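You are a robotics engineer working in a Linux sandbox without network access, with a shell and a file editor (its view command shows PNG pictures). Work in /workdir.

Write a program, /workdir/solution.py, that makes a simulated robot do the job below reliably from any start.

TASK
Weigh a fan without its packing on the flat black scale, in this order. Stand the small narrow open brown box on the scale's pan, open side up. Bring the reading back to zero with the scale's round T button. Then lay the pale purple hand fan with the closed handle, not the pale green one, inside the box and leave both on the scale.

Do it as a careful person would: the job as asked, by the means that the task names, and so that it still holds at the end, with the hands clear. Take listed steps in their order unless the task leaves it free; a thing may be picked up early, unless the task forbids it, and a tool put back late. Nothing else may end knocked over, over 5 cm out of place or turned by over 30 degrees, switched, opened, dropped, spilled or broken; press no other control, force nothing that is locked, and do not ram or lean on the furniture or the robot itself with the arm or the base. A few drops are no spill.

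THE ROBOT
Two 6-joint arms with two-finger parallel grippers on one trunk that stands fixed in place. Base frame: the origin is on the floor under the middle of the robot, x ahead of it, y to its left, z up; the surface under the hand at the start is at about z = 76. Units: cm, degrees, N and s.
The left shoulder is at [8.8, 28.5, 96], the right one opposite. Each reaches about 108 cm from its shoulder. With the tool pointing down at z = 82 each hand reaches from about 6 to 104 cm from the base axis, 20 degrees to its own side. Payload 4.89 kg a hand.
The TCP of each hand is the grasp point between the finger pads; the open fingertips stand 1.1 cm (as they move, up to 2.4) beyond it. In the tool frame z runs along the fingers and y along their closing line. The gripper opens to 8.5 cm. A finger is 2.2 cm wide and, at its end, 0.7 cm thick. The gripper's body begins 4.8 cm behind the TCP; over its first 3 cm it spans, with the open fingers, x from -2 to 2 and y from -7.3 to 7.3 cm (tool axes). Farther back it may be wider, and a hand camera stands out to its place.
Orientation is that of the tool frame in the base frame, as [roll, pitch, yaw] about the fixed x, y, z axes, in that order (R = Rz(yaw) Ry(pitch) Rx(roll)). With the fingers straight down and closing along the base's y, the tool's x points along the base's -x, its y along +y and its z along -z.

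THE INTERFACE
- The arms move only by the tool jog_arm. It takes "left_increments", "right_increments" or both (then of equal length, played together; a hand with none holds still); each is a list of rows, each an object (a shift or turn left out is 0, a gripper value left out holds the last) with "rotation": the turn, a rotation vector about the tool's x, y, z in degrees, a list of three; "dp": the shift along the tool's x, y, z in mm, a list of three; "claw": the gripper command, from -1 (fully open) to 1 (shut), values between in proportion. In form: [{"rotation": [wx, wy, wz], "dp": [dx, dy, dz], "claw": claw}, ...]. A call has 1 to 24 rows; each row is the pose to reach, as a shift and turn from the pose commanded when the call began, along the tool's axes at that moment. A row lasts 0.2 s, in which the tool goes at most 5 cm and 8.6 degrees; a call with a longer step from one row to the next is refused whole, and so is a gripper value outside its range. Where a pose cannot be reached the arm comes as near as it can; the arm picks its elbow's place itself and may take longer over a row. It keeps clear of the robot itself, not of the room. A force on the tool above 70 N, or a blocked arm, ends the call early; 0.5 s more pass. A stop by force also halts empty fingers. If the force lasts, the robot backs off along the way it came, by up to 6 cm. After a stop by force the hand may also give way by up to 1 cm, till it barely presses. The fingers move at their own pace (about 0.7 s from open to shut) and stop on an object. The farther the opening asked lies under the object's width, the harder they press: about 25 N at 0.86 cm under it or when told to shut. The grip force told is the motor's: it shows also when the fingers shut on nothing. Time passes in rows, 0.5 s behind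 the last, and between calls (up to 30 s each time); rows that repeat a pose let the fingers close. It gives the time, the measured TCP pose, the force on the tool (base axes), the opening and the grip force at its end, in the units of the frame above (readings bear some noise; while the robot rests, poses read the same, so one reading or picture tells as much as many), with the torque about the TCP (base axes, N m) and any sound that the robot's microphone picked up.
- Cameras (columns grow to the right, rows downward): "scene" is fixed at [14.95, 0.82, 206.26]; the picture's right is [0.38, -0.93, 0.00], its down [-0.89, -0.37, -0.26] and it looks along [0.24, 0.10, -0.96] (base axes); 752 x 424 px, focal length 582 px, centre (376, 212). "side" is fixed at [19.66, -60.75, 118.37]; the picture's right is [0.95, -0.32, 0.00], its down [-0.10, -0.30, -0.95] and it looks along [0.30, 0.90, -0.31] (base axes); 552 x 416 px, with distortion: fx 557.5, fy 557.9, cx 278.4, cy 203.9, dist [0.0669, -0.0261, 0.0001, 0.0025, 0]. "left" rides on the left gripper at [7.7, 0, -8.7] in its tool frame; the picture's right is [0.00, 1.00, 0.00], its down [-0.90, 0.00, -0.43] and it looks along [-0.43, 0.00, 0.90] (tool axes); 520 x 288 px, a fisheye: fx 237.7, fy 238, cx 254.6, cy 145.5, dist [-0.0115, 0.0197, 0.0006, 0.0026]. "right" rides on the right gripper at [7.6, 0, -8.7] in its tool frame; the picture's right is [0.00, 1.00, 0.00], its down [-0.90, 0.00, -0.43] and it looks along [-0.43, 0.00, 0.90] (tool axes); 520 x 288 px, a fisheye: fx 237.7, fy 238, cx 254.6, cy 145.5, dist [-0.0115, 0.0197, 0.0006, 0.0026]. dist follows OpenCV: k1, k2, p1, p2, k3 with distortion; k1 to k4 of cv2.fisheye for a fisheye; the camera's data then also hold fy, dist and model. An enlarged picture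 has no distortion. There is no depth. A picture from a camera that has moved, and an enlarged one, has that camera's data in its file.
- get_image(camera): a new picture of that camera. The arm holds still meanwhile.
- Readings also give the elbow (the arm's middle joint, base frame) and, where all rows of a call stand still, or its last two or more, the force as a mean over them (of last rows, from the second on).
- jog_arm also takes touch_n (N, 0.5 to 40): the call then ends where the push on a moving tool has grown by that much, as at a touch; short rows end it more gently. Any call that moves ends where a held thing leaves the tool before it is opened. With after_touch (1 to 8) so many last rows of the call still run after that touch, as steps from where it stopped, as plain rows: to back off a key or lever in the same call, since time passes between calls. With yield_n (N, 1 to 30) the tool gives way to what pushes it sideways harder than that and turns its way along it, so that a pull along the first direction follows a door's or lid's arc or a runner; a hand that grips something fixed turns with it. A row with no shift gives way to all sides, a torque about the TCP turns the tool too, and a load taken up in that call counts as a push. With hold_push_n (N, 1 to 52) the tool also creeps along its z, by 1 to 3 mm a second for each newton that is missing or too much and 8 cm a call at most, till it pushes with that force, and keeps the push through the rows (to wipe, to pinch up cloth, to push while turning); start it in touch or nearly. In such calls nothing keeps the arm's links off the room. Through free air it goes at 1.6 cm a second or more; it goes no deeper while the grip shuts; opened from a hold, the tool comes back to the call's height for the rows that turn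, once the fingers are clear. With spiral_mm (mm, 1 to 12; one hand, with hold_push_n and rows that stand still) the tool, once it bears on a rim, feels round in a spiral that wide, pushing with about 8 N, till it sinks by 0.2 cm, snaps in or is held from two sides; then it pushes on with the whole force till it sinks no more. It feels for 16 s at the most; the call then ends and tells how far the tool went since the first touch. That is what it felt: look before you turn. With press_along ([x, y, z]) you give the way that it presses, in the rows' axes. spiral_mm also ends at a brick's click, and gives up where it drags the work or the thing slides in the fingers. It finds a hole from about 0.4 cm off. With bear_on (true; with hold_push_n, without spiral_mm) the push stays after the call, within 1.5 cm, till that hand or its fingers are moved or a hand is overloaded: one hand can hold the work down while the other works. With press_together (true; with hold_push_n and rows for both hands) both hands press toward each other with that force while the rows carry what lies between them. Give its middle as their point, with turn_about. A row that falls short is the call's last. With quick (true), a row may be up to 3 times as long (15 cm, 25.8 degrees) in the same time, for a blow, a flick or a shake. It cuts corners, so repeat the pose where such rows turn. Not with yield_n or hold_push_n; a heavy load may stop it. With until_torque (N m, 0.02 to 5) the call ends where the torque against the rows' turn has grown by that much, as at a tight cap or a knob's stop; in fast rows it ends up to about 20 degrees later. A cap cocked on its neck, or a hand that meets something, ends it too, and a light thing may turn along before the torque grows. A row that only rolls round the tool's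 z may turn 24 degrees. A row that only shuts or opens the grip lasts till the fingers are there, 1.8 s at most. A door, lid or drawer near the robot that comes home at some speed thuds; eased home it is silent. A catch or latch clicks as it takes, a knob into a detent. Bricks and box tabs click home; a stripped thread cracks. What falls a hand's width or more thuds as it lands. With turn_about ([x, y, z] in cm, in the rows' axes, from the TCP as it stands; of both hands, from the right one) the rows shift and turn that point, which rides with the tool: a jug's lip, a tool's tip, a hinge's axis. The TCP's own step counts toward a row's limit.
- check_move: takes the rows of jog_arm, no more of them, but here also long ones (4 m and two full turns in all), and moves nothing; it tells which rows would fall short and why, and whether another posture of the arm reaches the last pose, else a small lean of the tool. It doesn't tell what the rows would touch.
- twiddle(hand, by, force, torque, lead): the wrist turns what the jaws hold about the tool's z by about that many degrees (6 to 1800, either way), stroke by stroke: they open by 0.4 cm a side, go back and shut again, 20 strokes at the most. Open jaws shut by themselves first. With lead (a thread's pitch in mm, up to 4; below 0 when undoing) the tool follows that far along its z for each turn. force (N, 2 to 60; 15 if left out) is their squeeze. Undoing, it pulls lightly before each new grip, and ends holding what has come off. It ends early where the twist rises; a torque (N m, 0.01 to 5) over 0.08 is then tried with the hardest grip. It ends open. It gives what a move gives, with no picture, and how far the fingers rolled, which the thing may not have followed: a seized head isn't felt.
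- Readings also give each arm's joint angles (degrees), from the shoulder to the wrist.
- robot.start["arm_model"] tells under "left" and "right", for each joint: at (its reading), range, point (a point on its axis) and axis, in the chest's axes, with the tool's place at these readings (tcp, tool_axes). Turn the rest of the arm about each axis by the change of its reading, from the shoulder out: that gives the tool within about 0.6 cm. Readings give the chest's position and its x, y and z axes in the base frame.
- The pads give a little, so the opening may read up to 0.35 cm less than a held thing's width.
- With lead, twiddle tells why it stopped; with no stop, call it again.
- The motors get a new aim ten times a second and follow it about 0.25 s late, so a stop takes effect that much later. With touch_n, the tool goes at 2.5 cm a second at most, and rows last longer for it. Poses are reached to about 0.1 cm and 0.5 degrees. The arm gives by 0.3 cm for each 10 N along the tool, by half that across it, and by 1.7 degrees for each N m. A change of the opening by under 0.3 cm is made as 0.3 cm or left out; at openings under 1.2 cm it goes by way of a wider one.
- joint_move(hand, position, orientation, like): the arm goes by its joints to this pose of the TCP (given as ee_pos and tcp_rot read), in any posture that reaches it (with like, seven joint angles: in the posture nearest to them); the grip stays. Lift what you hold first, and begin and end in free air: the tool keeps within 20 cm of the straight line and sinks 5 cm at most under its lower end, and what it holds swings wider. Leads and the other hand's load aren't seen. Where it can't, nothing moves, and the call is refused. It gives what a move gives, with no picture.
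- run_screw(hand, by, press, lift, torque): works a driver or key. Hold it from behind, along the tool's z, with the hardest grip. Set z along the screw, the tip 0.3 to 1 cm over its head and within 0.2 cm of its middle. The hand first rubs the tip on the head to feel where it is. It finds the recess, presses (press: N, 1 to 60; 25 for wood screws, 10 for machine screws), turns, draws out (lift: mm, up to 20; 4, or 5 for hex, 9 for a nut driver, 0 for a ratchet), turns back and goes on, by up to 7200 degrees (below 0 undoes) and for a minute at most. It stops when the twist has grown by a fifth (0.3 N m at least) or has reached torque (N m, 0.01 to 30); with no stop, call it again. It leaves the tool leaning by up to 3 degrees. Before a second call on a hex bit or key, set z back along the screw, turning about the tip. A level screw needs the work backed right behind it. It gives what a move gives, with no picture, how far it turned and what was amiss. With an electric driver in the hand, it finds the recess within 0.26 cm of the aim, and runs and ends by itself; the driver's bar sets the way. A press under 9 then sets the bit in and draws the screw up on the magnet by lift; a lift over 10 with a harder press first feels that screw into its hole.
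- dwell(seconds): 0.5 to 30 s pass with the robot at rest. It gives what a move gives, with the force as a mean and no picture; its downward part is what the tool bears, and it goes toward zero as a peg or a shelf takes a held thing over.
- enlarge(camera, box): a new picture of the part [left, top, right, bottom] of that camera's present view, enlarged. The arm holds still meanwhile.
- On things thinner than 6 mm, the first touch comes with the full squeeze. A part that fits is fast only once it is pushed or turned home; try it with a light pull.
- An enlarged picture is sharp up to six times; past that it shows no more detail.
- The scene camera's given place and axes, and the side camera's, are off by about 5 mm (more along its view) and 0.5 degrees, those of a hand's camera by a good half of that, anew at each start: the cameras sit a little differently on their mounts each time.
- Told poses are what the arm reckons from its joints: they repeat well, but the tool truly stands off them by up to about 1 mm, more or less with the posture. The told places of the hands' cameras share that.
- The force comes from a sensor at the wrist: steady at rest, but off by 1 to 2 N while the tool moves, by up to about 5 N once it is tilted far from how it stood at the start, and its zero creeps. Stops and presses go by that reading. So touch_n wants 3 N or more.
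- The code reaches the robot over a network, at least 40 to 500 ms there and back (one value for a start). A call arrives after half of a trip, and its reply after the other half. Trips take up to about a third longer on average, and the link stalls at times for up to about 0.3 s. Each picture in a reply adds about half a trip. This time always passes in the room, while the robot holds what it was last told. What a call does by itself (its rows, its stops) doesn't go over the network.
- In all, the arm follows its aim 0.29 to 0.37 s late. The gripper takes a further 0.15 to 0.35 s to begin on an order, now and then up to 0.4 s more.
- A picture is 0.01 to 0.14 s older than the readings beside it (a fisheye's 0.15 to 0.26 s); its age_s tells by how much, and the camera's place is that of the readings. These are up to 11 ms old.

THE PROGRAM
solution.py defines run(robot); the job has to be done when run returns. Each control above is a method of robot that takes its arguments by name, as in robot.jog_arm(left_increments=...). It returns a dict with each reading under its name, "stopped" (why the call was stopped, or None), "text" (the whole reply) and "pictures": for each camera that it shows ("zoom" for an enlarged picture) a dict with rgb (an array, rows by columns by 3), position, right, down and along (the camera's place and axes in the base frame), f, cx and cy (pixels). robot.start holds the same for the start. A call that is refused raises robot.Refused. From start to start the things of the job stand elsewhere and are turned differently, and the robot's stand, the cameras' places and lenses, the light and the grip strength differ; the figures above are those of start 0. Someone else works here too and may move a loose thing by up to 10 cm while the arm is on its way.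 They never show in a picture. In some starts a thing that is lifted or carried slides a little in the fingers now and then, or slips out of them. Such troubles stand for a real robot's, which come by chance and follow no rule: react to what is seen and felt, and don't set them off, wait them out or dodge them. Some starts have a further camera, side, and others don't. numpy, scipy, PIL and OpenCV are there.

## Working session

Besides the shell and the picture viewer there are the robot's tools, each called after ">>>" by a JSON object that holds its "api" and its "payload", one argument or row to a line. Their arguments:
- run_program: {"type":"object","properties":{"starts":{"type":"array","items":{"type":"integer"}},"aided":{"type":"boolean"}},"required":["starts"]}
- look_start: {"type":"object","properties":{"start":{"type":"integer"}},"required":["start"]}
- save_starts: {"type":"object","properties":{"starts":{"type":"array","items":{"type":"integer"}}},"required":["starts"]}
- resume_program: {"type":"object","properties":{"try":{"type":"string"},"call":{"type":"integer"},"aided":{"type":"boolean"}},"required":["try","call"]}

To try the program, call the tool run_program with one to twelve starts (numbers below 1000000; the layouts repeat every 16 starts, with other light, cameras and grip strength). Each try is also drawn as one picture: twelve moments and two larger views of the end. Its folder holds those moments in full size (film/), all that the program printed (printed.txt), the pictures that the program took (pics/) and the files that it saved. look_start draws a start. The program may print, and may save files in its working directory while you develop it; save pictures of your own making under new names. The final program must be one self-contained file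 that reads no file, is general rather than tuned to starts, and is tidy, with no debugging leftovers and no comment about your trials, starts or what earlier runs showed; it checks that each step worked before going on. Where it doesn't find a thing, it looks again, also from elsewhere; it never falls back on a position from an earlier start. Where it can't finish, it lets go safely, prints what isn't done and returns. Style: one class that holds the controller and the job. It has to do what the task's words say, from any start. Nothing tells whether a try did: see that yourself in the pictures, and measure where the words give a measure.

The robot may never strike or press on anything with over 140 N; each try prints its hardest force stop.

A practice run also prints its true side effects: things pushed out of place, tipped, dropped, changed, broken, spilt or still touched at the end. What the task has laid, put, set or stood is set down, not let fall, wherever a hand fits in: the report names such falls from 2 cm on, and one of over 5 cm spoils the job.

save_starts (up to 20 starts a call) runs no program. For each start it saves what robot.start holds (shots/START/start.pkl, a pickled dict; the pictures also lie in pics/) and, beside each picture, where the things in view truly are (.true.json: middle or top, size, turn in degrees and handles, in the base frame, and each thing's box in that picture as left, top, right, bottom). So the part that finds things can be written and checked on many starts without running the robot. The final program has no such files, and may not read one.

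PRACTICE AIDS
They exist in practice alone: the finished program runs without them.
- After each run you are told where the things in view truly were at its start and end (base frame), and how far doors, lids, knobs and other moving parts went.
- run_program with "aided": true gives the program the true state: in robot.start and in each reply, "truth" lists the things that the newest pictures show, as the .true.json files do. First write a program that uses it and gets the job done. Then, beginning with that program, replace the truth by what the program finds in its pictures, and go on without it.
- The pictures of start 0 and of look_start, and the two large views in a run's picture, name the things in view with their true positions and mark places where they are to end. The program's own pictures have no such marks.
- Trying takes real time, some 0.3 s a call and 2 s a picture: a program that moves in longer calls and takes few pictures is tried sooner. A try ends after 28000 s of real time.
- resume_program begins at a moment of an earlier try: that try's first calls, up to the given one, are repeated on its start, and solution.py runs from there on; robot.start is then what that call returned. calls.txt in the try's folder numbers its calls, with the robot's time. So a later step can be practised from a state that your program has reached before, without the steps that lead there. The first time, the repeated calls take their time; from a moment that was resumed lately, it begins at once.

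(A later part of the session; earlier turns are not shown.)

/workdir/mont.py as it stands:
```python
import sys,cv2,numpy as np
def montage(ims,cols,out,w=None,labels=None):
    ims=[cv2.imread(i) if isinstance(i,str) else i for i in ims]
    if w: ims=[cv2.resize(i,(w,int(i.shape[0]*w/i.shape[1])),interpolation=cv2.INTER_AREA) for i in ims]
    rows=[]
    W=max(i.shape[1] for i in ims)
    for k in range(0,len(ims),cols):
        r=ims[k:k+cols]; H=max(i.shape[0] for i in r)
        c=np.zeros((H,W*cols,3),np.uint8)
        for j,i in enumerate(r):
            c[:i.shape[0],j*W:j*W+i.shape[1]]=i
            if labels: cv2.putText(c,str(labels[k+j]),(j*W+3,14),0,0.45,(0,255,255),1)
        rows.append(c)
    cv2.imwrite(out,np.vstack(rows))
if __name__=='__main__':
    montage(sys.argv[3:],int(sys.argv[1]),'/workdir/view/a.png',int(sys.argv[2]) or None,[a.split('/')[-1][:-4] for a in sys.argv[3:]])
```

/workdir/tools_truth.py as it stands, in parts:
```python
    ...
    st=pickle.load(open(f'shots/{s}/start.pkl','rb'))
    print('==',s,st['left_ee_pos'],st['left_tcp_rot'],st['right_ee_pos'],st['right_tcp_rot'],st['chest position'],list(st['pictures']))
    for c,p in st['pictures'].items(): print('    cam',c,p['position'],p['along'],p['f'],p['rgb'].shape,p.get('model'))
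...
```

>>> {"api": "run_program", "payload": {
  "starts": [1,3,6,7],
  "aided": true
}}

```text
start 1: the program ran to its end; ended at 79 s after 52 calls; force stops 0; side effects: none; picture: runs/006_start1/film.png
truly, at the start (base frame, cm): fan box middle [36.2, 34.6, 79.5], turned 25.0 degrees; bench scale pan top [65.8, -5.0, 77.8], turned -90.0 degrees; bench scale tare button middle [55.4, -10.5, 77.9], slid to -0.0 (shut 0.0, open 0.2); finished fan middle [66.0, 12.6, 79.2], turned -176.0 degrees; fan box top [36.2, 34.6, 76.1], turned 25.0 degrees; vane wheel middle [76.0, 48.0, 98.5], turned to 0.0 degrees (shut 0.0, open 360.0); bench scale middle [64.0, -5.0, 76.9], turned -90.0 degrees; green fan power button middle [60.1, 29.0, 79.4], slid to -0.0 (shut 0.0, open 0.1); handle cover middle [61.1, 29.0, 79.0], turned 180.0 degrees; lot card middle [58.0, -25.0, 76.1], turned -90.0 degrees; finished fan middle [64.0, 29.0, 79.2], turned 180.0 degrees; rubber stamp middle [71.0, -22.0, 79.9], turned -90.0 degrees; purple fan power button middle [62.1, 12.4, 79.4], slid to -0.0 (shut 0.0, open 0.1); handle cover middle [63.1, 12.4, 79.0], turned -176.0 degrees; air tester switch middle [65.6, 65.0, 81.1], turned to 0.0 degrees (shut 0.0, open 90.0); zero key middle [53.8, 64.5, 78.5], slid to -0.0 (shut 0.0, open 0.2)
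truly, at the end (base frame, cm): fan box middle [65.7, -5.0, 81.3], turned 0.0 degrees; bench scale pan top [65.8, -5.0, 77.8], turned -90.0 degrees; bench scale tare button middle [55.4, -10.5, 77.9], slid to -0.0 (shut 0.0, open 0.2); finished fan middle [65.9, -4.4, 81.4], turned 85.0 degrees; fan box top [65.7, -5.0, 77.9], turned 0.0 degrees; handle cover middle [66.2, -1.5, 81.1], turned 85.0 degrees; purple fan power button middle [66.2, -0.5, 81.6], slid to -0.0 (shut 0.0, open 0.1); fan impeller middle [65.5, -9.4, 80.5], turned to 7.2 degrees (shut 0.0, open 360.0); bench scale middle [64.0, -5.0, 76.9], turned -90.0 degrees; rubber stamp middle [71.0, -22.0, 79.9], turned -90.0 degrees; lot card middle [58.0, -25.0, 76.1], turned -90.0 degrees; green fan power button middle [60.1, 29.0, 79.4], slid to -0.0 (shut 0.0, open 0.1); handle cover middle [61.1, 29.0, 79.0], turned 180.0 degrees; finished fan middle [64.0, 29.0, 79.2], turned 180.0 degrees; box lid middle [91.0, 17.0, 77.0], turned -90.0 degrees; ink pad middle [69.0, -40.0, 76.8], turned -90.0 degrees
truly, parts that move: bench scale tare button slides from 0 (shut) to 2 (open) mm: -0 at the start, -0 to 1.5 on the way, -0 at the end; vane wheel turns from 0 (shut) to 360 (open) degrees: 0 at the start, 0 to 0 on the way, 0 at the end; green fan power button slides from 0 (shut) to 1 (open) mm: -0 at the start, -0 to -0 on the way, -0 at the end; purple fan power button slides from 0 (shut) to 1 (open) mm: -0 at the start, -0 to -0 on the way, -0 at the end; air tester switch turns from 0 (shut) to 90 (open) degrees: 0 at the start, 0 to 0 on the way, 0 at the end; zero key slides from 0 (shut) to 2 (open) mm: -0 at the start, -0 to -0 on the way, -0 at the end; count key slides from 0 (shut) to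 2 (open) mm: -0 at the start, -0 to -0 on the way, -0 at the end; fan impeller turns from 0 (shut) to 360 (open) degrees: -0 at the start, -0 to 7.2 on the way, 7.2 at the end
box moved pre ('box', [36.2, 34.6, 79.5], 25.0, 0) ('box', [35.6, 28.4, 79.5], 24.0, 0)
box carry None [65.76, -4.97, 84.06] ('box', [65.8, -5.0, 82.5], -1.0, 0)
fan carry None [65.83, -10.02, 94.05] ('fan', [65.9, -5.0, 91.3], 87.0, 3) ('box', [65.8, -5.0, 81.3], 0.0, 0)
in [65.78, -9.14, 84.28]
('box', [65.7, -5.0, 81.3], 0.0, 0) ('fan', [65.9, -4.4, 81.4], 85.0, 0)

start 3: the program ran to its end; ended at 65 s after 48 calls; force stops 0; side effects: none; picture: runs/006_start3/film.png
truly, at the start (base frame, cm): fan box middle [35.1, -6.3, 79.5], turned 2.0 degrees; bench scale pan top [65.8, -5.0, 77.8], turned -90.0 degrees; bench scale tare button middle [55.4, -10.5, 77.9], slid to -0.0 (shut 0.0, open 0.2); finished fan middle [66.0, 12.6, 79.2], turned -176.0 degrees; fan box top [35.1, -6.3, 76.1], turned 2.0 degrees; purple fan power button middle [62.1, 12.4, 79.4], slid to -0.0 (shut 0.0, open 0.1); handle cover middle [63.1, 12.4, 79.0], turned -176.0 degrees; handle cover middle [61.1, 29.0, 79.0], turned 180.0 degrees; finished fan middle [64.0, 29.0, 79.2], turned 180.0 degrees; ink pad middle [69.0, -40.0, 76.8], turned -90.0 degrees; bench scale middle [64.0, -5.0, 76.9], turned -90.0 degrees; rubber stamp middle [71.0, -22.0, 79.9], turned -90.0 degrees; lot card middle [58.0, -25.0, 76.1], turned -90.0 degrees; vane wheel middle [76.0, 48.0, 98.5], turned to 0.0 degrees (shut 0.0, open 360.0)
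truly, at the end (base frame, cm): fan box middle [65.8, -5.0, 81.3], turned 0.0 degrees; bench scale pan top [65.8, -5.0, 77.8], turned -90.0 degrees; bench scale tare button middle [55.4, -10.5, 77.9], slid to -0.0 (shut 0.0, open 0.2); finished fan middle [65.9, -4.3, 81.4], turned 90.0 degrees; fan box top [65.8, -5.0, 77.9], turned 0.0 degrees; handle cover middle [65.9, -1.4, 81.1], turned 90.0 degrees; purple fan power button middle [65.9, -0.4, 81.6], slid to -0.0 (shut 0.0, open 0.1); fan impeller middle [65.9, -9.3, 80.5], turned to 5.7 degrees (shut 0.0, open 360.0); bench scale middle [64.0, -5.0, 76.9], turned -90.0 degrees; rubber stamp middle [71.0, -22.0, 79.9], turned -90.0 degrees; lot card middle [58.0, -25.0, 76.1], turned -90.0 degrees; handle cover middle [61.1, 29.0, 79.0], turned 180.0 degrees; finished fan middle [64.0, 29.0, 79.2], turned 180.0 degrees; box lid middle [91.0, 17.0, 77.0], turned -90.0 degrees; ink pad middle [69.0, -40.0, 76.8], turned -90.0 degrees; shipping carton middle [101.2, -23.5, 85.5], turned -90.0 degrees
truly, parts that move: bench scale tare button slides from 0 (shut) to 2 (open) mm: -0 at the start, -0 to 1.5 on the way, -0 at the end; purple fan power button slides from 0 (shut) to 1 (open) mm: -0 at the start, -0 to -0 on the way, -0 at the end; vane wheel turns from 0 (shut) to 360 (open) degrees: 0 at the start, 0 to 0 on the way, 0 at the end; green fan power button slides from 0 (shut) to 1 (open) mm: -0 at the start, -0 to -0 on the way, -0 at the end; fan impeller turns from 0 (shut) to 360 (open) degrees: -0 at the start, -0 to 5.7 on the way, 5.7 at the end
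box carry None [65.74, -4.95, 84.07] ('box', [65.7, -5.0, 82.4], 0.0, 0)
fan carry None [65.84, -10.05, 94.02] ('fan', [66.0, -5.3, 90.6], 90.0, 5) ('box', [65.8, -5.0, 81.3], 0.0, 0)
in [65.8, -9.16, 85.29]
('box', [65.8, -5.0, 81.3], 0.0, 0) ('fan', [65.9, -4.3, 81.4], 90.0, 0)

start 6: the program ran to its end; ended at 87 s after 48 calls; force stops 0; side effects: none; picture: runs/006_start6/film.png
truly, at the start (base frame, cm): fan box middle [44.7, 17.2, 79.5], turned 65.0 degrees; bench scale pan top [70.8, -5.0, 77.8], turned -90.0 degrees; bench scale tare button middle [60.4, -10.5, 77.9], slid to -0.0 (shut 0.0, open 0.2); finished fan middle [71.0, 12.6, 79.2], turned -176.0 degrees; fan box top [44.7, 17.2, 76.1], turned 65.0 degrees; handle cover middle [66.1, 29.0, 79.0], turned 180.0 degrees; lot card middle [63.0, -25.0, 76.1], turned -90.0 degrees; finished fan middle [69.0, 29.0, 79.2], turned 180.0 degrees; rubber stamp middle [76.0, -22.0, 79.9], turned -90.0 degrees; handle cover middle [68.1, 12.4, 79.0], turned -176.0 degrees; ink pad middle [74.0, -40.0, 76.8], turned -90.0 degrees; bench scale middle [69.0, -5.0, 76.9], turned -90.0 degrees
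truly, at the end (base frame, cm): fan box middle [70.8, -4.9, 81.3], turned 0.0 degrees; bench scale pan top [70.8, -5.0, 77.8], turned -90.0 degrees; bench scale tare button middle [60.4, -10.5, 77.9], slid to -0.0 (shut 0.0, open 0.2); finished fan middle [70.8, -4.1, 81.4], turned 90.0 degrees; fan box top [70.8, -4.9, 77.9], turned 0.0 degrees; handle cover middle [70.8, -1.3, 81.1], turned 90.0 degrees; purple fan power button middle [70.8, -0.2, 81.6], slid to -0.0 (shut 0.0, open 0.1); fan impeller middle [70.8, -9.2, 80.5], turned to 5.8 degrees (shut 0.0, open 360.0); bench scale middle [69.0, -5.0, 76.9], turned -90.0 degrees; rubber stamp middle [76.0, -22.0, 79.9], turned -90.0 degrees; lot card middle [63.0, -25.0, 76.1], turned -90.0 degrees; handle cover middle [66.1, 29.0, 79.0], turned 180.0 degrees; finished fan middle [69.0, 29.0, 79.2], turned 180.0 degrees; box lid middle [96.0, 17.0, 77.0], turned -90.0 degrees; ink pad middle [74.0, -40.0, 76.8], turned -90.0 degrees; shipping carton middle [106.2, -23.5, 85.5], turned -90.0 degrees
truly, parts that move: bench scale tare button slides from 0 (shut) to 2 (open) mm: -0 at the start, -0 to 1.4 on the way, -0 at the end; purple fan power button slides from 0 (shut) to 1 (open) mm: -0 at the start, -0 to -0 on the way, -0 at the end; green fan power button slides from 0 (shut) to 1 (open) mm: -0 at the start, -0 to -0 on the way, -0 at the end; vane wheel turns from 0 (shut) to 360 (open) degrees: 0 at the start, 0 to 0 on the way, 0 at the end; fan impeller turns from 0 (shut) to 360 (open) degrees: -0 at the start, -0 to 5.8 on the way, 5.8 at the end
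box carry None [70.85, -5.02, 83.99] ('box', [70.9, -5.0, 82.4], 0.0, 0)
fan carry None [70.7, -9.91, 93.96] ('fan', [70.7, -4.9, 90.7], 90.0, 4) ('box', [70.8, -4.9, 81.3], 0.0, 0)
in [70.86, -8.98, 85.18]
('box', [70.8, -4.9, 81.3], 0.0, 0) ('fan', [70.8, -4.1, 81.4], 90.0, 0)

start 7: the program ran to its end; ended at 74 s after 54 calls; force stops 0; side effects: none; picture: runs/006_start7/film.png
truly, at the start (base frame, cm): fan box middle [34.0, 26.5, 79.5], turned -125.0 degrees; bench scale pan top [65.8, 0.0, 77.8], turned -90.0 degrees; bench scale tare button middle [55.4, -5.5, 77.9], slid to -0.0 (shut 0.0, open 0.2); finished fan middle [66.0, 17.6, 79.2], turned -176.0 degrees; fan box top [34.0, 26.5, 76.1], turned -125.0 degrees; vane wheel middle [76.0, 53.0, 98.5], turned to 0.0 degrees (shut 0.0, open 360.0); green fan power button middle [60.0, 34.0, 79.4], slid to -0.0 (shut 0.0, open 0.1); handle cover middle [61.1, 34.0, 79.0], turned -180.0 degrees; finished fan middle [64.0, 34.0, 79.2], turned 180.0 degrees; air tester switch middle [65.6, 70.0, 81.1], turned to 0.0 degrees (shut 0.0, open 90.0); zero key middle [53.8, 69.5, 78.5], slid to -0.0 (shut 0.0, open 0.2); tally counter middle [55.0, 72.0, 77.1], turned -90.0 degrees; count key middle [53.8, 73.6, 78.5], slid to -0.0 (shut 0.0, open 0.2); lot card middle [58.0, -20.0, 76.1], turned -90.0 degrees; bench scale middle [64.0, 0.0, 76.9], turned -90.0 degrees; rubber stamp middle [71.0, -17.0, 79.9], turned -90.0 degrees
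truly, at the end (base frame, cm): fan box middle [65.8, 0.0, 81.3], turned 180.0 degrees; bench scale pan top [65.8, 0.0, 77.8], turned -90.0 degrees; bench scale tare button middle [55.4, -5.5, 77.9], slid to -0.0 (shut 0.0, open 0.2); finished fan middle [66.0, 0.7, 81.4], turned 87.0 degrees; fan box top [65.8, 0.0, 77.9], turned 180.0 degrees; handle cover middle [66.1, 3.5, 81.1], turned 87.0 degrees; purple fan power button middle [66.1, 4.6, 81.6], slid to -0.0 (shut 0.0, open 0.1); fan impeller middle [65.7, -4.4, 80.5], turned to 5.9 degrees (shut 0.0, open 360.0); bench scale middle [64.0, 0.0, 76.9], turned -90.0 degrees; rubber stamp middle [71.0, -17.0, 79.9], turned -90.0 degrees; lot card middle [58.0, -20.0, 76.1], turned -90.0 degrees; green fan power button middle [60.0, 34.0, 79.4], slid to -0.0 (shut 0.0, open 0.1); handle cover middle [61.1, 34.0, 79.0], turned -180.0 degrees; finished fan middle [64.0, 34.0, 79.2], turned 180.0 degrees; box lid middle [91.0, 22.0, 77.0], turned -90.0 degrees; ink pad middle [69.0, -35.0, 76.8], turned -90.0 degrees
truly, parts that move: bench scale tare button slides from 0 (shut) to 2 (open) mm: -0 at the start, -0 to 1.5 on the way, -0 at the end; vane wheel turns from 0 (shut) to 360 (open) degrees: 0 at the start, 0 to 0 on the way, 0 at the end; green fan power button slides from 0 (shut) to 1 (open) mm: -0 at the start, -0 to -0 on the way, -0 at the end; air tester switch turns from 0 (shut) to 90 (open) degrees: 0 at the start, 0 to 0 on the way, 0 at the end; zero key slides from 0 (shut) to 2 (open) mm: -0 at the start, -0 to -0 on the way, -0 at the end; count key slides from 0 (shut) to 2 (open) mm: -0 at the start, -0 to -0 on the way, -0 at the end; purple fan power button slides from 0 (shut) to 1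 (open) mm: -0 at the start, -0 to -0 on the way, -0 at the end; fan impeller turns from 0 (shut) to 360 (open) degrees: -0 at the start, -0 to 5.9 on the way, 5.9 at the end
box moved pre ('box', [34.0, 26.5, 79.5], -125.0, 0) ('box', [38.3, 20.5, 79.5], -125.0, 0)
box moved hover ('box', [34.0, 26.5, 79.5], -125.0, 0) ('box', [39.0, 19.5, 79.5], -125.0, 0)
box carry None [65.77, 0.03, 84.0] ('box', [65.8, 0.0, 82.4], -180.0, 0)
fan carry None [65.78, -5.07, 93.97] ('fan', [65.9, 0.0, 91.2], 87.0, 3) ('box', [65.8, 0.0, 81.3], -180.0, 0)
in [65.8, -4.16, 84.28]
('box', [65.8, 0.0, 81.3], 180.0, 0) ('fan', [66.0, 0.7, 81.4], 87.0, 0)
```

```bash
cd /workdir && for s in 1 3 7; do echo == $s; sed -n '/fanpre/,/released/p' runs/006_start$s/log.txt | sed "s/, ('scale.*//; s/('box[^)]*),//" | cut -c1-115; done; cd runs; python3 ../mont.py 3 0 006_start1/*fangrip.png 006_start1/*fanheld.png 006_start1/*fanhalf.png 006_start1/*fanin.png 006_start1/*fanpre.png 006_start3/*fanheld.png 006_start3/*fanin.png
```

```text
== 1
14_fanpre [ ('fan', [66.0, 12.6, 79.2], -176.0, 0)
 t 55.6 [71.05, 12.96, 81.75] [-179.9, -0.1, -85.9] F [0.3, 0.8, 0.8] T [-0.11, 0.05, 0.02] gap 8.52 0.1  []
grip t 57.6 [71.04, 12.95, 81.78] [179.9, 0.3, -85.9] F [0.6, 0.2, 1.1] T [-0.03, 0.29, -0.03] gap 5.36 37.8  []
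15_fangrip [ ('fan', [66.0, 12.6, 79.2], -176.0, 0)
 t 59.7 [70.99, 12.95, 94.02] [-179.9, 0.0, -85.9] F [0.1, 0.5, -1.3] T [-0.07, -0.05, -0.01] gap 5.36 37.3  []
16_fanheld [ ('fan', [66.0, 12.7, 91.3], -179.0, 3)
 t 63.4 [65.83, -10.02, 94.05] [-179.8, 0.0, 179.9] F [0.0, 0.6, -1.0] T [-0.15, 0.01, 0.0] gap 5.36 37.4  []
17_fanheld [ ('fan', [65.9, -5.0, 91.3], 87.0, 3)
fan carry None [65.83, -10.02, 94.05] ('fan', [65.9, -5.0, 91.3], 87.0, 3) ('box', [65.8, -5.0, 81.3], 0.0, 0)
 t 67.5 [65.79, -10.06, 87.2] [-179.9, 0.0, 179.9] F [0.2, 0.8, -0.9] T [-0.17, 0.03, 0.01] gap 5.36 36.9  []
18_fanhalf [ ('fan', [66.0, -5.1, 84.5], 84.0, 6)
 t 69.0 [65.76, -9.1, 87.19] [179.7, -0.3, 179.9] F [-0.2, -0.1, -1.0] T [-0.05, -0.03, 0.0] gap 5.36 37.1  []
 t 72.0 [65.78, -9.14, 84.28] [179.8, 0.2, 179.9] F [-0.1, 0.6, -0.8] T [-0.12, 0.01, 0.02] gap 5.36 37.2 stopped i
19_fanin [ ('fan', [66.0, -4.2, 81.6], 84.0, 6)
in [65.78, -9.14, 84.28]
grip t 73.9 [65.79, -9.15, 84.3] [179.9, 0.2, -179.6] F [0.2, -0.1, 0.5] T [-0.03, 0.03, 0.01] gap 5.84 0.3  []
20_released [ ('fan', [65.9, -4.4, 81.4], 86.0, 0)
== 3
12_fanpre [ ('fan', [66.0, 12.6, 79.2], -176.0, 0)
 t 44.5 [71.05, 12.93, 81.79] [-179.7, -0.3, -86.1] F [-0.1, 0.0, 0.3] T [-0.01, -0.02, 0.01] gap 8.53 0.1  []
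grip t 46.4 [71.03, 12.92, 81.8] [-179.9, -0.3, -86.1] F [0.0, -0.4, 0.7] T [-0.02, -0.07, 0.04] gap 5.35 22.1  []
13_fangrip [ ('fan', [66.0, 12.6, 79.2], -176.0, 0)
 t 48.1 [71.11, 12.95, 93.97] [179.8, 0.1, -86.1] F [0.3, -0.5, -1.6] T [0.05, -0.02, -0.02] gap 5.52 22.7  []
14_fanheld [ ('fan', [66.3, 12.7, 90.6], -176.0, 4)
 t 51.5 [65.84, -10.05, 94.02] [-180.0, 0.0, -179.7] F [0.0, 0.1, -1.2] T [-0.06, 0.03, 0.01] gap 5.48 22.6  []
15_fanheld [ ('fan', [66.0, -5.3, 90.6], 90.0, 5)
fan carry None [65.84, -10.05, 94.02] ('fan', [66.0, -5.3, 90.6], 90.0, 5) ('box', [65.8, -5.0, 81.3], 0.0, 0)
 t 55.3 [65.92, -10.09, 87.26] [-179.9, 0.0, 179.8] F [-0.2, -0.2, -1.2] T [-0.03, -0.02, 0.01] gap 5.48 22.9  []
16_fanhalf [ ('fan', [66.1, -5.3, 83.8], 90.0, 5)
 t 56.5 [65.78, -9.13, 87.16] [179.7, 0.0, -179.7] F [0.0, -0.1, -1.2] T [-0.04, -0.02, 0.0] gap 5.48 22.7  []
 t 58.8 [65.8, -9.16, 85.29] [179.9, -0.1, 179.8] F [-0.2, 0.2, -1.6] T [-0.08, -0.03, -0.01] gap 5.48 23.1 stopped
17_fanin [ ('fan', [65.9, -4.4, 82.0], 90.0, 4)
in [65.8, -9.16, 85.29]
grip t 60.5 [65.8, -9.16, 85.31] [179.9, -0.1, 179.8] F [0.0, -0.2, -0.3] T [0.01, -0.01, 0.0] gap 5.75 0.0  []
18_released [ ('fan', [65.9, -4.3, 81.4], 90.0, 0)
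== 7
15_fanpre [ ('fan', [66.0, 17.6, 79.2], -176.0, 0)
 t 52.4 [71.0, 17.97, 81.83] [179.7, -0.2, -86.0] F [0.4, 0.0, 0.2] T [-0.01, 0.06, 0.02] gap 8.53 0.0  []
grip t 54.5 [71.0, 17.97, 81.84] [179.7, -0.2, -86.0] F [0.4, 0.4, 0.4] T [-0.05, 0.06, 0.02] gap 5.41 39.2  []
16_fangrip [ ('fan', [66.0, 17.6, 79.2], -176.0, 0)
 t 56.3 [71.0, 17.95, 93.92] [-179.9, 0.0, -86.0] F [0.2, 0.4, -1.8] T [-0.05, -0.02, 0.0] gap 5.41 38.7  []
17_fanheld [ ('fan', [66.0, 17.7, 91.2], -176.0, 0)
 t 59.7 [65.78, -5.07, 93.97] [-180.0, 0.0, 180.0] F [-0.2, 0.7, -1.7] T [-0.13, 0.01, 0.01] gap 5.37 38.4  []
18_fanheld [ ('fan', [65.9, 0.0, 91.2], 87.0, 3)
fan carry None [65.78, -5.07, 93.97] ('fan', [65.9, 0.0, 91.2], 87.0, 3) ('box', [65.8, 0.0, 81.3], -180.0, 0)
 t 63.5 [65.81, -5.05, 87.19] [-180.0, 0.0, -179.9] F [0.3, 0.2, -0.7] T [-0.09, 0.04, 0.01] gap 5.37 38.3  []
19_fanhalf [ ('fan', [65.9, 0.0, 84.4], 87.0, 3)
 t 64.8 [65.82, -4.17, 87.25] [-180.0, 0.0, -179.9] F [0.6, -0.2, -1.4] T [-0.05, 0.06, 0.0] gap 5.37 38.6  []
 t 67.9 [65.8, -4.16, 84.28] [179.9, 0.1, 179.6] F [0.1, 0.0, 1.3] T [0.02, -0.05, 0.03] gap 5.37 38.7 stopped in r
20_fanin [ ('fan', [66.0, 0.9, 81.5], 86.0, 3)
in [65.8, -4.16, 84.28]
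grip t 69.7 [65.79, -4.16, 84.29] [179.9, 0.1, 179.6] F [-0.1, 0.0, 0.2] T [-0.04, 0.0, 0.02] gap 5.85 0.4  []
21_released [ ('fan', [66.0, 0.7, 81.4], 87.0, 0)
```

View /workdir/view/a.png

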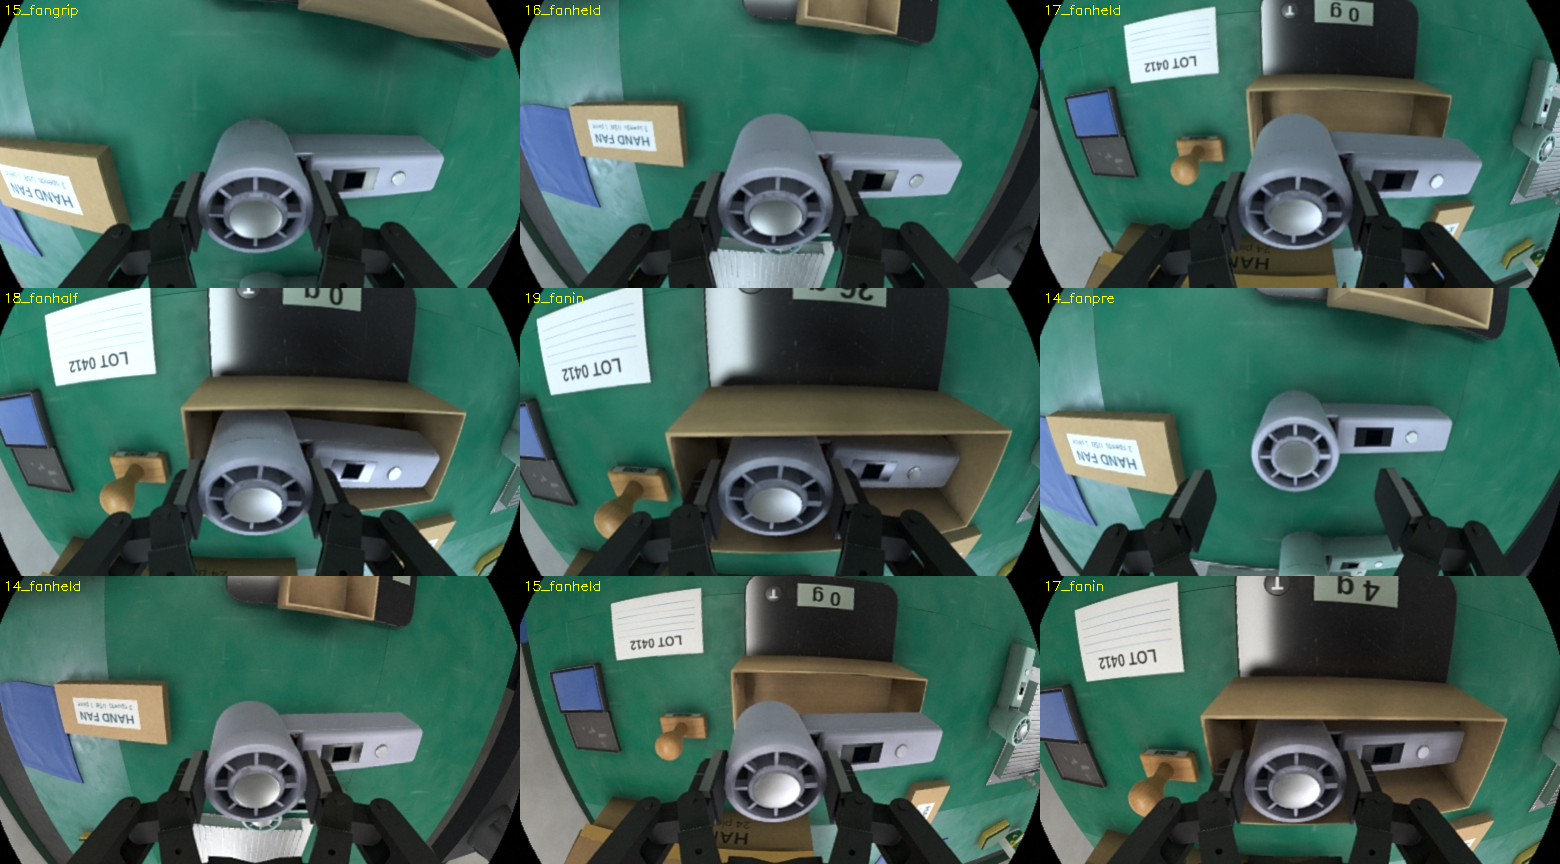

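>>> {"api": "save_starts", "payload": {
  "starts": [16,17,18,19,20,21,22,23,24,25,26,27,28,29,30,31,32,33,34,35]
}}

```text
shots/16: start.pkl, pics/000_scene.true.json, pics/000_right.true.json, pics/000_left.true.json, pics/000_side.true.json
shots/17: start.pkl, pics/000_scene.true.json, pics/000_right.true.json, pics/000_left.true.json, pics/000_side.true.json
shots/18: start.pkl, pics/000_scene.true.json, pics/000_right.true.json, pics/000_left.true.json, pics/000_side.true.json
shots/19: start.pkl, pics/000_scene.true.json, pics/000_right.true.json, pics/000_left.true.json, pics/000_side.true.json
shots/20: start.pkl, pics/000_scene.true.json, pics/000_right.true.json, pics/000_left.true.json, pics/000_side.true.json
shots/21: start.pkl, pics/000_scene.true.json, pics/000_right.true.json, pics/000_left.true.json, pics/000_side.true.json
shots/22: start.pkl, pics/000_scene.true.json, pics/000_right.true.json, pics/000_left.true.json, pics/000_side.true.json
shots/23: start.pkl, pics/000_scene.true.json, pics/000_right.true.json, pics/000_left.true.json, pics/000_side.true.json
shots/24: start.pkl, pics/000_scene.true.json, pics/000_right.true.json, pics/000_left.true.json, pics/000_side.true.json
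shots/25: start.pkl, pics/000_scene.true.json, pics/000_right.true.json, pics/000_left.true.json, pics/000_side.true.json
shots/26: start.pkl, pics/000_scene.true.json, pics/000_right.true.json, pics/000_left.true.json, pics/000_side.true.json
shots/27: start.pkl, pics/000_scene.true.json, pics/000_right.true.json, pics/000_left.true.json, pics/000_side.true.json
shots/28: start.pkl, pics/000_scene.true.json, pics/000_right.true.json, pics/000_left.true.json, pics/000_side.true.json
shots/29: start.pkl, pics/000_scene.true.json, pics/000_right.true.json, pics/000_left.true.json, pics/000_side.true.json
shots/30: start.pkl, pics/000_scene.true.json, pics/000_right.true.json, pics/000_left.true.json, pics/000_side.true.json
shots/31: start.pkl, pics/000_scene.true.json, pics/000_right.true.json, pics/000_left.true.json, pics/000_side.true.json
shots/32: start.pkl, pics/000_scene.true.json, pics/000_right.true.json, pics/000_left.true.json, pics/000_side.true.json
shots/33: start.pkl, pics/000_scene.true.json, pics/000_right.true.json, pics/000_left.true.json, pics/000_side.true.json
shots/34: start.pkl, pics/000_scene.true.json, pics/000_right.true.json, pics/000_left.true.json, pics/000_side.true.json
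shots/35: start.pkl, pics/000_scene.true.json, pics/000_right.true.json, pics/000_left.true.json, pics/000_side.true.json
```

>>> {"api": "save_starts", "payload": {
  "starts": [36,37,38,39,40,41,42,43,44,45,46,47,48,49,50,51,52,53,54,55]
}}

```text
shots/36: start.pkl, pics/000_scene.true.json, pics/000_right.true.json, pics/000_left.true.json, pics/000_side.true.json
shots/37: start.pkl, pics/000_scene.true.json, pics/000_right.true.json, pics/000_left.true.json, pics/000_side.true.json
shots/38: start.pkl, pics/000_scene.true.json, pics/000_right.true.json, pics/000_left.true.json, pics/000_side.true.json
shots/39: start.pkl, pics/000_scene.true.json, pics/000_right.true.json, pics/000_left.true.json, pics/000_side.true.json
shots/40: start.pkl, pics/000_scene.true.json, pics/000_right.true.json, pics/000_left.true.json, pics/000_side.true.json
shots/41: start.pkl, pics/000_scene.true.json, pics/000_right.true.json, pics/000_left.true.json, pics/000_side.true.json
shots/42: start.pkl, pics/000_scene.true.json, pics/000_right.true.json, pics/000_left.true.json, pics/000_side.true.json
shots/43: start.pkl, pics/000_scene.true.json, pics/000_right.true.json, pics/000_left.true.json, pics/000_side.true.json
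shots/44: start.pkl, pics/000_scene.true.json, pics/000_right.true.json, pics/000_left.true.json, pics/000_side.true.json
shots/45: start.pkl, pics/000_scene.true.json, pics/000_right.true.json, pics/000_left.true.json, pics/000_side.true.json
shots/46: start.pkl, pics/000_scene.true.json, pics/000_right.true.json, pics/000_left.true.json, pics/000_side.true.json
shots/47: start.pkl, pics/000_scene.true.json, pics/000_right.true.json, pics/000_left.true.json, pics/000_side.true.json
shots/48: start.pkl, pics/000_scene.true.json, pics/000_right.true.json, pics/000_left.true.json, pics/000_side.true.json
shots/49: start.pkl, pics/000_scene.true.json, pics/000_right.true.json, pics/000_left.true.json, pics/000_side.true.json
shots/50: start.pkl, pics/000_scene.true.json, pics/000_right.true.json, pics/000_left.true.json, pics/000_side.true.json
shots/51: start.pkl, pics/000_scene.true.json, pics/000_right.true.json, pics/000_left.true.json, pics/000_side.true.json
shots/52: start.pkl, pics/000_scene.true.json, pics/000_right.true.json, pics/000_left.true.json, pics/000_side.true.json
shots/53: start.pkl, pics/000_scene.true.json, pics/000_right.true.json, pics/000_left.true.json, pics/000_side.true.json
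shots/54: start.pkl, pics/000_scene.true.json, pics/000_right.true.json, pics/000_left.true.json, pics/000_side.true.json
shots/55: start.pkl, pics/000_scene.true.json, pics/000_right.true.json, pics/000_left.true.json, pics/000_side.true.json
```

```bash
cd /workdir && cat > data.py <<'E'
import json,glob,pickle,os,numpy as np
def sort_truth(tr,prev=None):
    T=dict(prev or {})
    for t in tr:
        if t['name']=='bench scale pan': T['pan']=t
    for t in tr:
        k=None
        if t['name']=='fan box' and 'centre' in t: k='box'
        if t['name']=='bench scale': k='scale'
        if t['name']=='finished fan' and 'pan' in T:
            g=np.array(T['pan']['top'][:2])+[-1.8,34]
            k='green' if np.linalg.norm(np.array(t['centre'][:2])-g)<3 else 'fan'
        if k: T[k]=t
    if 'scale' not in T and 'pan' in T: T['scale']={'centre':list(np.array(T['pan']['top'])+[-1.8,0,-0.9]),'yaw':-90,'tilt':0}
    return T
def shot(s):
    st=pickle.load(open(f'/workdir/shots/{s}/start.pkl','rb'))
    tr=[]
    for f in sorted(glob.glob(f'/workdir/shots/{s}/pics/*.true.json')): tr+=json.load(open(f))['things']
    return st,sort_truth(tr),tr
def shots(): return sorted(int(x) for x in os.listdir('/workdir/shots'))
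def runpics(pat):
    for f in sorted(glob.glob('/workdir/runs/'+pat+'.pkl')):
        r,l=pickle.load(open(f,'rb'))
        s=int(f.split('start')[1].split('/')[0])
        T0=shot(s%16)[1]
        yield f[14:-4],list(r['pictures'].values())[0],l,sort_truth(r['truth'],{'pan':T0['pan']})
E
python3 - <<'E'
from data import *
import cv2
from mont import montage
names=set()
ims=[]
for s in shots():
    st,T,tr=shot(s); names|={t['name'] for t in tr}
    if s>=16:
        T0=shot(s%16)[1]
        same=all(T[k]['centre']==T0[k]['centre'] for k in ('box','fan','scale'))
        if not same or 'side' not in st['pictures']: print(s,same,list(st['pictures']),T['box']['centre'],T0['box']['centre'],T['fan']['centre'],T['scale']['centre'])
        ims.append(st['pictures']['scene']['rgb'][:,:,::-1].copy())
print(names)
print({(shot(s)[0]['pictures']['left']['f'],shot(s)[0]['pictures']['left']['rgb'].shape,shot(s)[0]['pictures']['scene'].get('model')) for s in shots()})
montage(ims,7,'view/a.png',240,list(range(16,56)))
E
```

```text
27 False ['scene', 'right', 'left', 'side'] [41.9, -9.0, 79.5] [41.9, -9.0, 79.5] [66.0, 7.6, 79.2] [64.0, -10.0, 76.9]
41 False ['scene', 'right', 'left', 'side'] [37.5, 5.9, 79.5] [37.5, 5.9, 79.5] [66.0, 17.6, 79.2] [np.float64(64.0), np.float64(0.0), np.float64(76.89999999999999)]
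43 False ['scene', 'right', 'left', 'side'] [41.9, -9.0, 79.5] [41.9, -9.0, 79.5] [66.0, 7.6, 79.2] [64.0, -10.0, 76.9]
{'ink pad', 'air tester switch', 'bench scale tare button', 'zero key', 'finished fan', 'shipping carton', 'green fan power button', 'bench scale pan', 'rubber stamp', 'vane wheel', 'fan box', 'bench scale', 'count key', 'fan impeller', 'purple fan power button', 'handle cover', 'tally counter', 'box lid', 'lot card'}
{(237.7, (288, 520, 3), None)}
```

View /workdir/view/a.png

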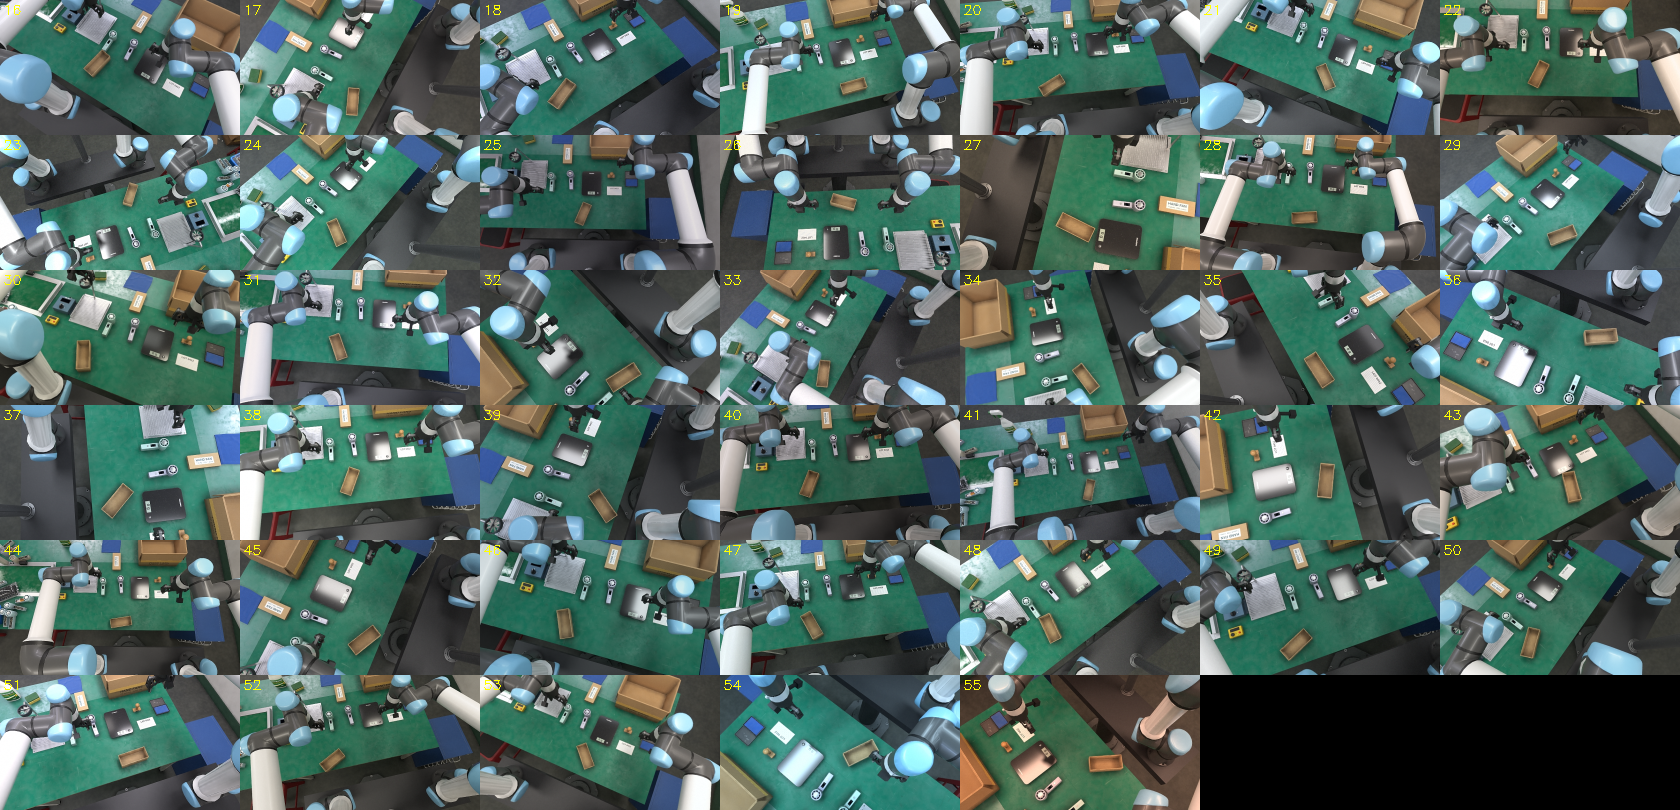

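```bash
cd /workdir && cat > colors.py <<'E'
from data import *
import cv2
def project(pic,P):
    d=np.asarray(P,float)-pic['position']; x,y,z=d@pic['right'],d@pic['down'],d@pic['along']
    if pic.get('model')=='fisheye':
        r=np.hypot(x,y)+1e-9; t=np.arctan2(r,z); k=pic['dist']; s=t*(1+k[0]*t**2+k[1]*t**4+k[2]*t**6+k[3]*t**8)/r
    else: s=1/z
    return np.stack([pic['cx']+pic['f']*x*s,pic['cy']+pic.get('fy',pic['f'])*y*s],-1)
def samp(pic,P):
    uv=np.round(project(pic,P)).astype(int); h,w=pic['rgb'].shape[:2]
    ok=(uv[:,0]>=0)&(uv[:,0]<w)&(uv[:,1]>=0)&(uv[:,1]<h)
    if ok.mean()<1: return None
    return np.median(pic['rgb'][uv[:,1],uv[:,0]],0)
def loc(t,pts):
    a=np.radians(t['yaw']); R=np.array([[np.cos(a),-np.sin(a),0],[np.sin(a),np.cos(a),0],[0,0,1]]); return np.array(pts)@R.T+t['centre']
rows=[]
for s in shots():
    st,T,tr=shot(s)
    for c in ('scene','left','right'):
        pic=st['pictures'][c]; im=pic['rgb'].astype(float).reshape(-1,3)
        g=(im[:,1]>1.35*im[:,0])&(im[:,1]>0.95*im[:,2])&(im[:,1]>45)
        r={'s':s,'c':c,'mat':np.median(im[g],0)}
        for k in ('fan','green'):
            if k in T: r[k]=samp(pic,loc(T[k],[[x,y,0.2] for x in np.linspace(4.8,7,6) for y in (-.5,0,.5)]))
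        r['box']=samp(pic,loc(T['box'],[[x,y,3] for x in np.linspace(-2.5,2.5,6) for y in np.linspace(-7,7,9)]))
        r['card']=samp(pic,np.array(T['scale']['centre'])+[[-7.5+x,-20+y,-.7] for x in np.linspace(-1,1,6) for y in np.linspace(-4,4,9)])
        r['disp']=samp(pic,np.array(T['scale']['centre'])+[[-8.6+x,y,.9] for x in np.linspace(-.7,.7,6) for y in np.linspace(-2.3,2.3,9)])
        rows.append(r)
if __name__=='__main__':
    cols={'mat':(0,120,0),'fan':(255,0,255),'green':(0,255,0),'box':(0,120,255),'card':(255,255,255),'disp':(255,255,0)}
    out=np.zeros((600,1600,3),np.uint8)
    f=lambda c:np.log(np.array([c[0]/c[1],c[2]/c[1]]))
    M=np.array([f(r['mat']) for r in rows]); print(np.median(M,0),M.std(0),np.percentile([r['mat'][1] for r in rows],[0,10,50,90,100]), np.median([r['mat'] for r in rows],0))
    for r in rows:
        for k,cl in cols.items():
            if r.get(k) is None or r[k].max()<45: continue
            for j,v in enumerate([f(r[k]),f(r[k])-(f(r['mat'])-np.median(M,0))]):
                cv2.circle(out,(int(800*j+530+v[0]*350),int(200-v[1]*450)),3 if r['c']=='scene' else 2,cl,1 if r['c']=='scene' else -1)
    for j in (0,1):
        for a in np.arange(-1.4,.8,.2): cv2.putText(out,'%.1f'%a,(int(800*j+530+a*350)-12,595),0,.4,(200,200,200))
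        for a in np.arange(-.8,.5,.2): cv2.putText(out,'%.1f'%a,(800*j,int(200-a*450)+4),0,.4,(200,200,200))
        cv2.line(out,(800*j+530,0),(800*j+530,600),(80,80,80))
    cv2.line(out,(0,200),(1600,200),(80,80,80))
    cv2.imwrite('view/a.png',out)
E
python3 colors.py
```

```text
[-0.86057095 -0.22544462] [0.05598668 0.04655475] [ 88.  104.  118.5 139.3 166. ] [ 51.  118.5  94. ]
```

View /workdir/view/a.png

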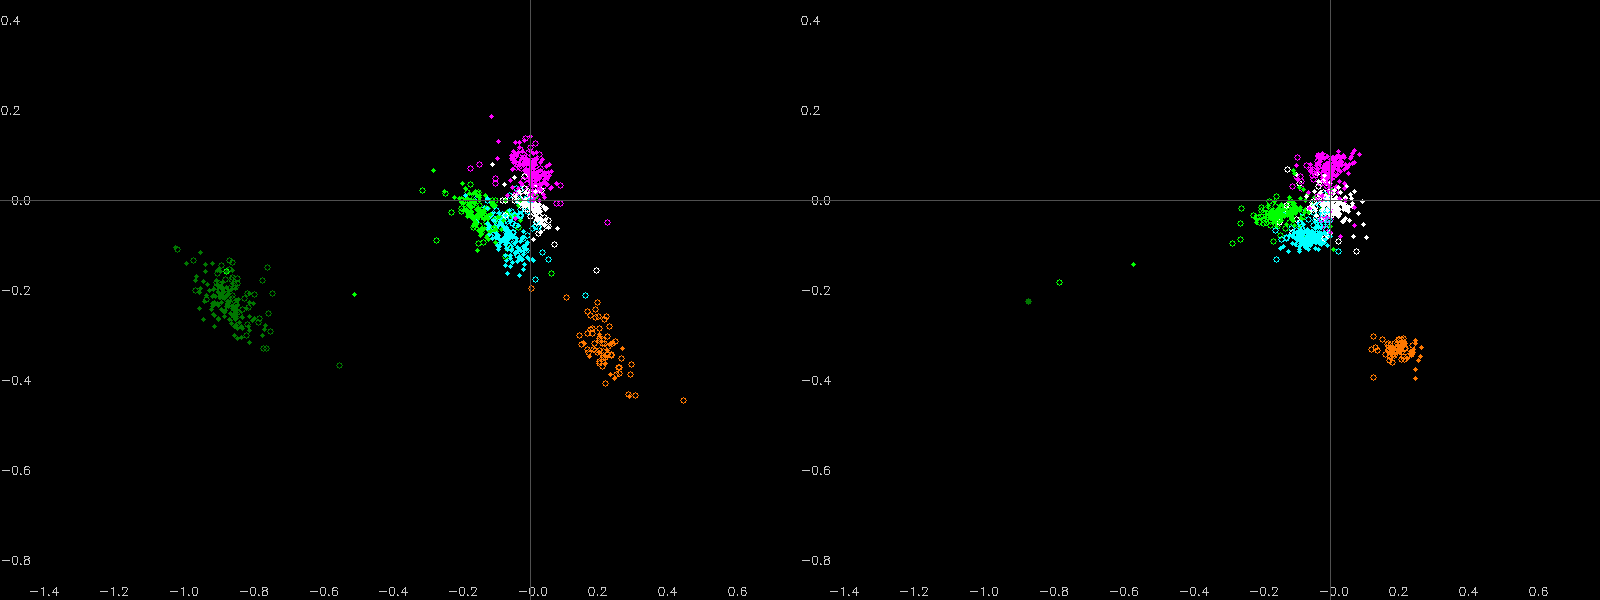

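```bash
cd /workdir && python3 - <<'E'
from data import *
import cv2
from mont import montage
exec(open('colors.py').read().split('def samp')[0])
def ortho(pic,c,yaw,z,xr,yr,s=50):
    a=np.radians(yaw); X,Y=np.meshgrid(np.arange(xr[0],xr[1],1/s),np.arange(yr[1],yr[0],-1/s))
    P=np.stack([c[0]+X*np.cos(a)-Y*np.sin(a),c[1]+X*np.sin(a)+Y*np.cos(a),0*X+z],-1)
    uv=project(pic,P).astype(np.float32)
    im=cv2.remap(pic['rgb'][:,:,::-1].copy(),uv[...,0],uv[...,1],cv2.INTER_CUBIC)
    for x in range(int(xr[0]),int(xr[1])+1):
        for y in range(int(yr[0]),int(yr[1])+1):
            cv2.circle(im,(int((x-xr[0])*s),int((yr[1]-y)*s)),2 if x and y else 3,(0,0,255) if x and y else (0,255,255),-1)
    return im
L=lambda n:list(pickle.load(open(f'runs/{n}.pkl','rb'))[0]['pictures'].values())[0]
p=L('002_start0/fan_az'); q=L('002_start0/fan_bz'); r=L('004_start0/read1')
h=(66.0,18.0)
montage([ortho(p,h,184,79.4,(1,15),(-3,3)),np.hstack([ortho(p,h,184,82.2,(-3.5,3.5),(-3,3)),ortho(q,h,184,82.2,(-3.5,3.5),(-3,3))]),ortho(q,h,184,79.4,(1,15),(-3,3)),ortho(r,(59,0),-90,77.8,(-9,9),(-12,-5),40)],2,'view/a.png')
E
```

```text
(no output)
```

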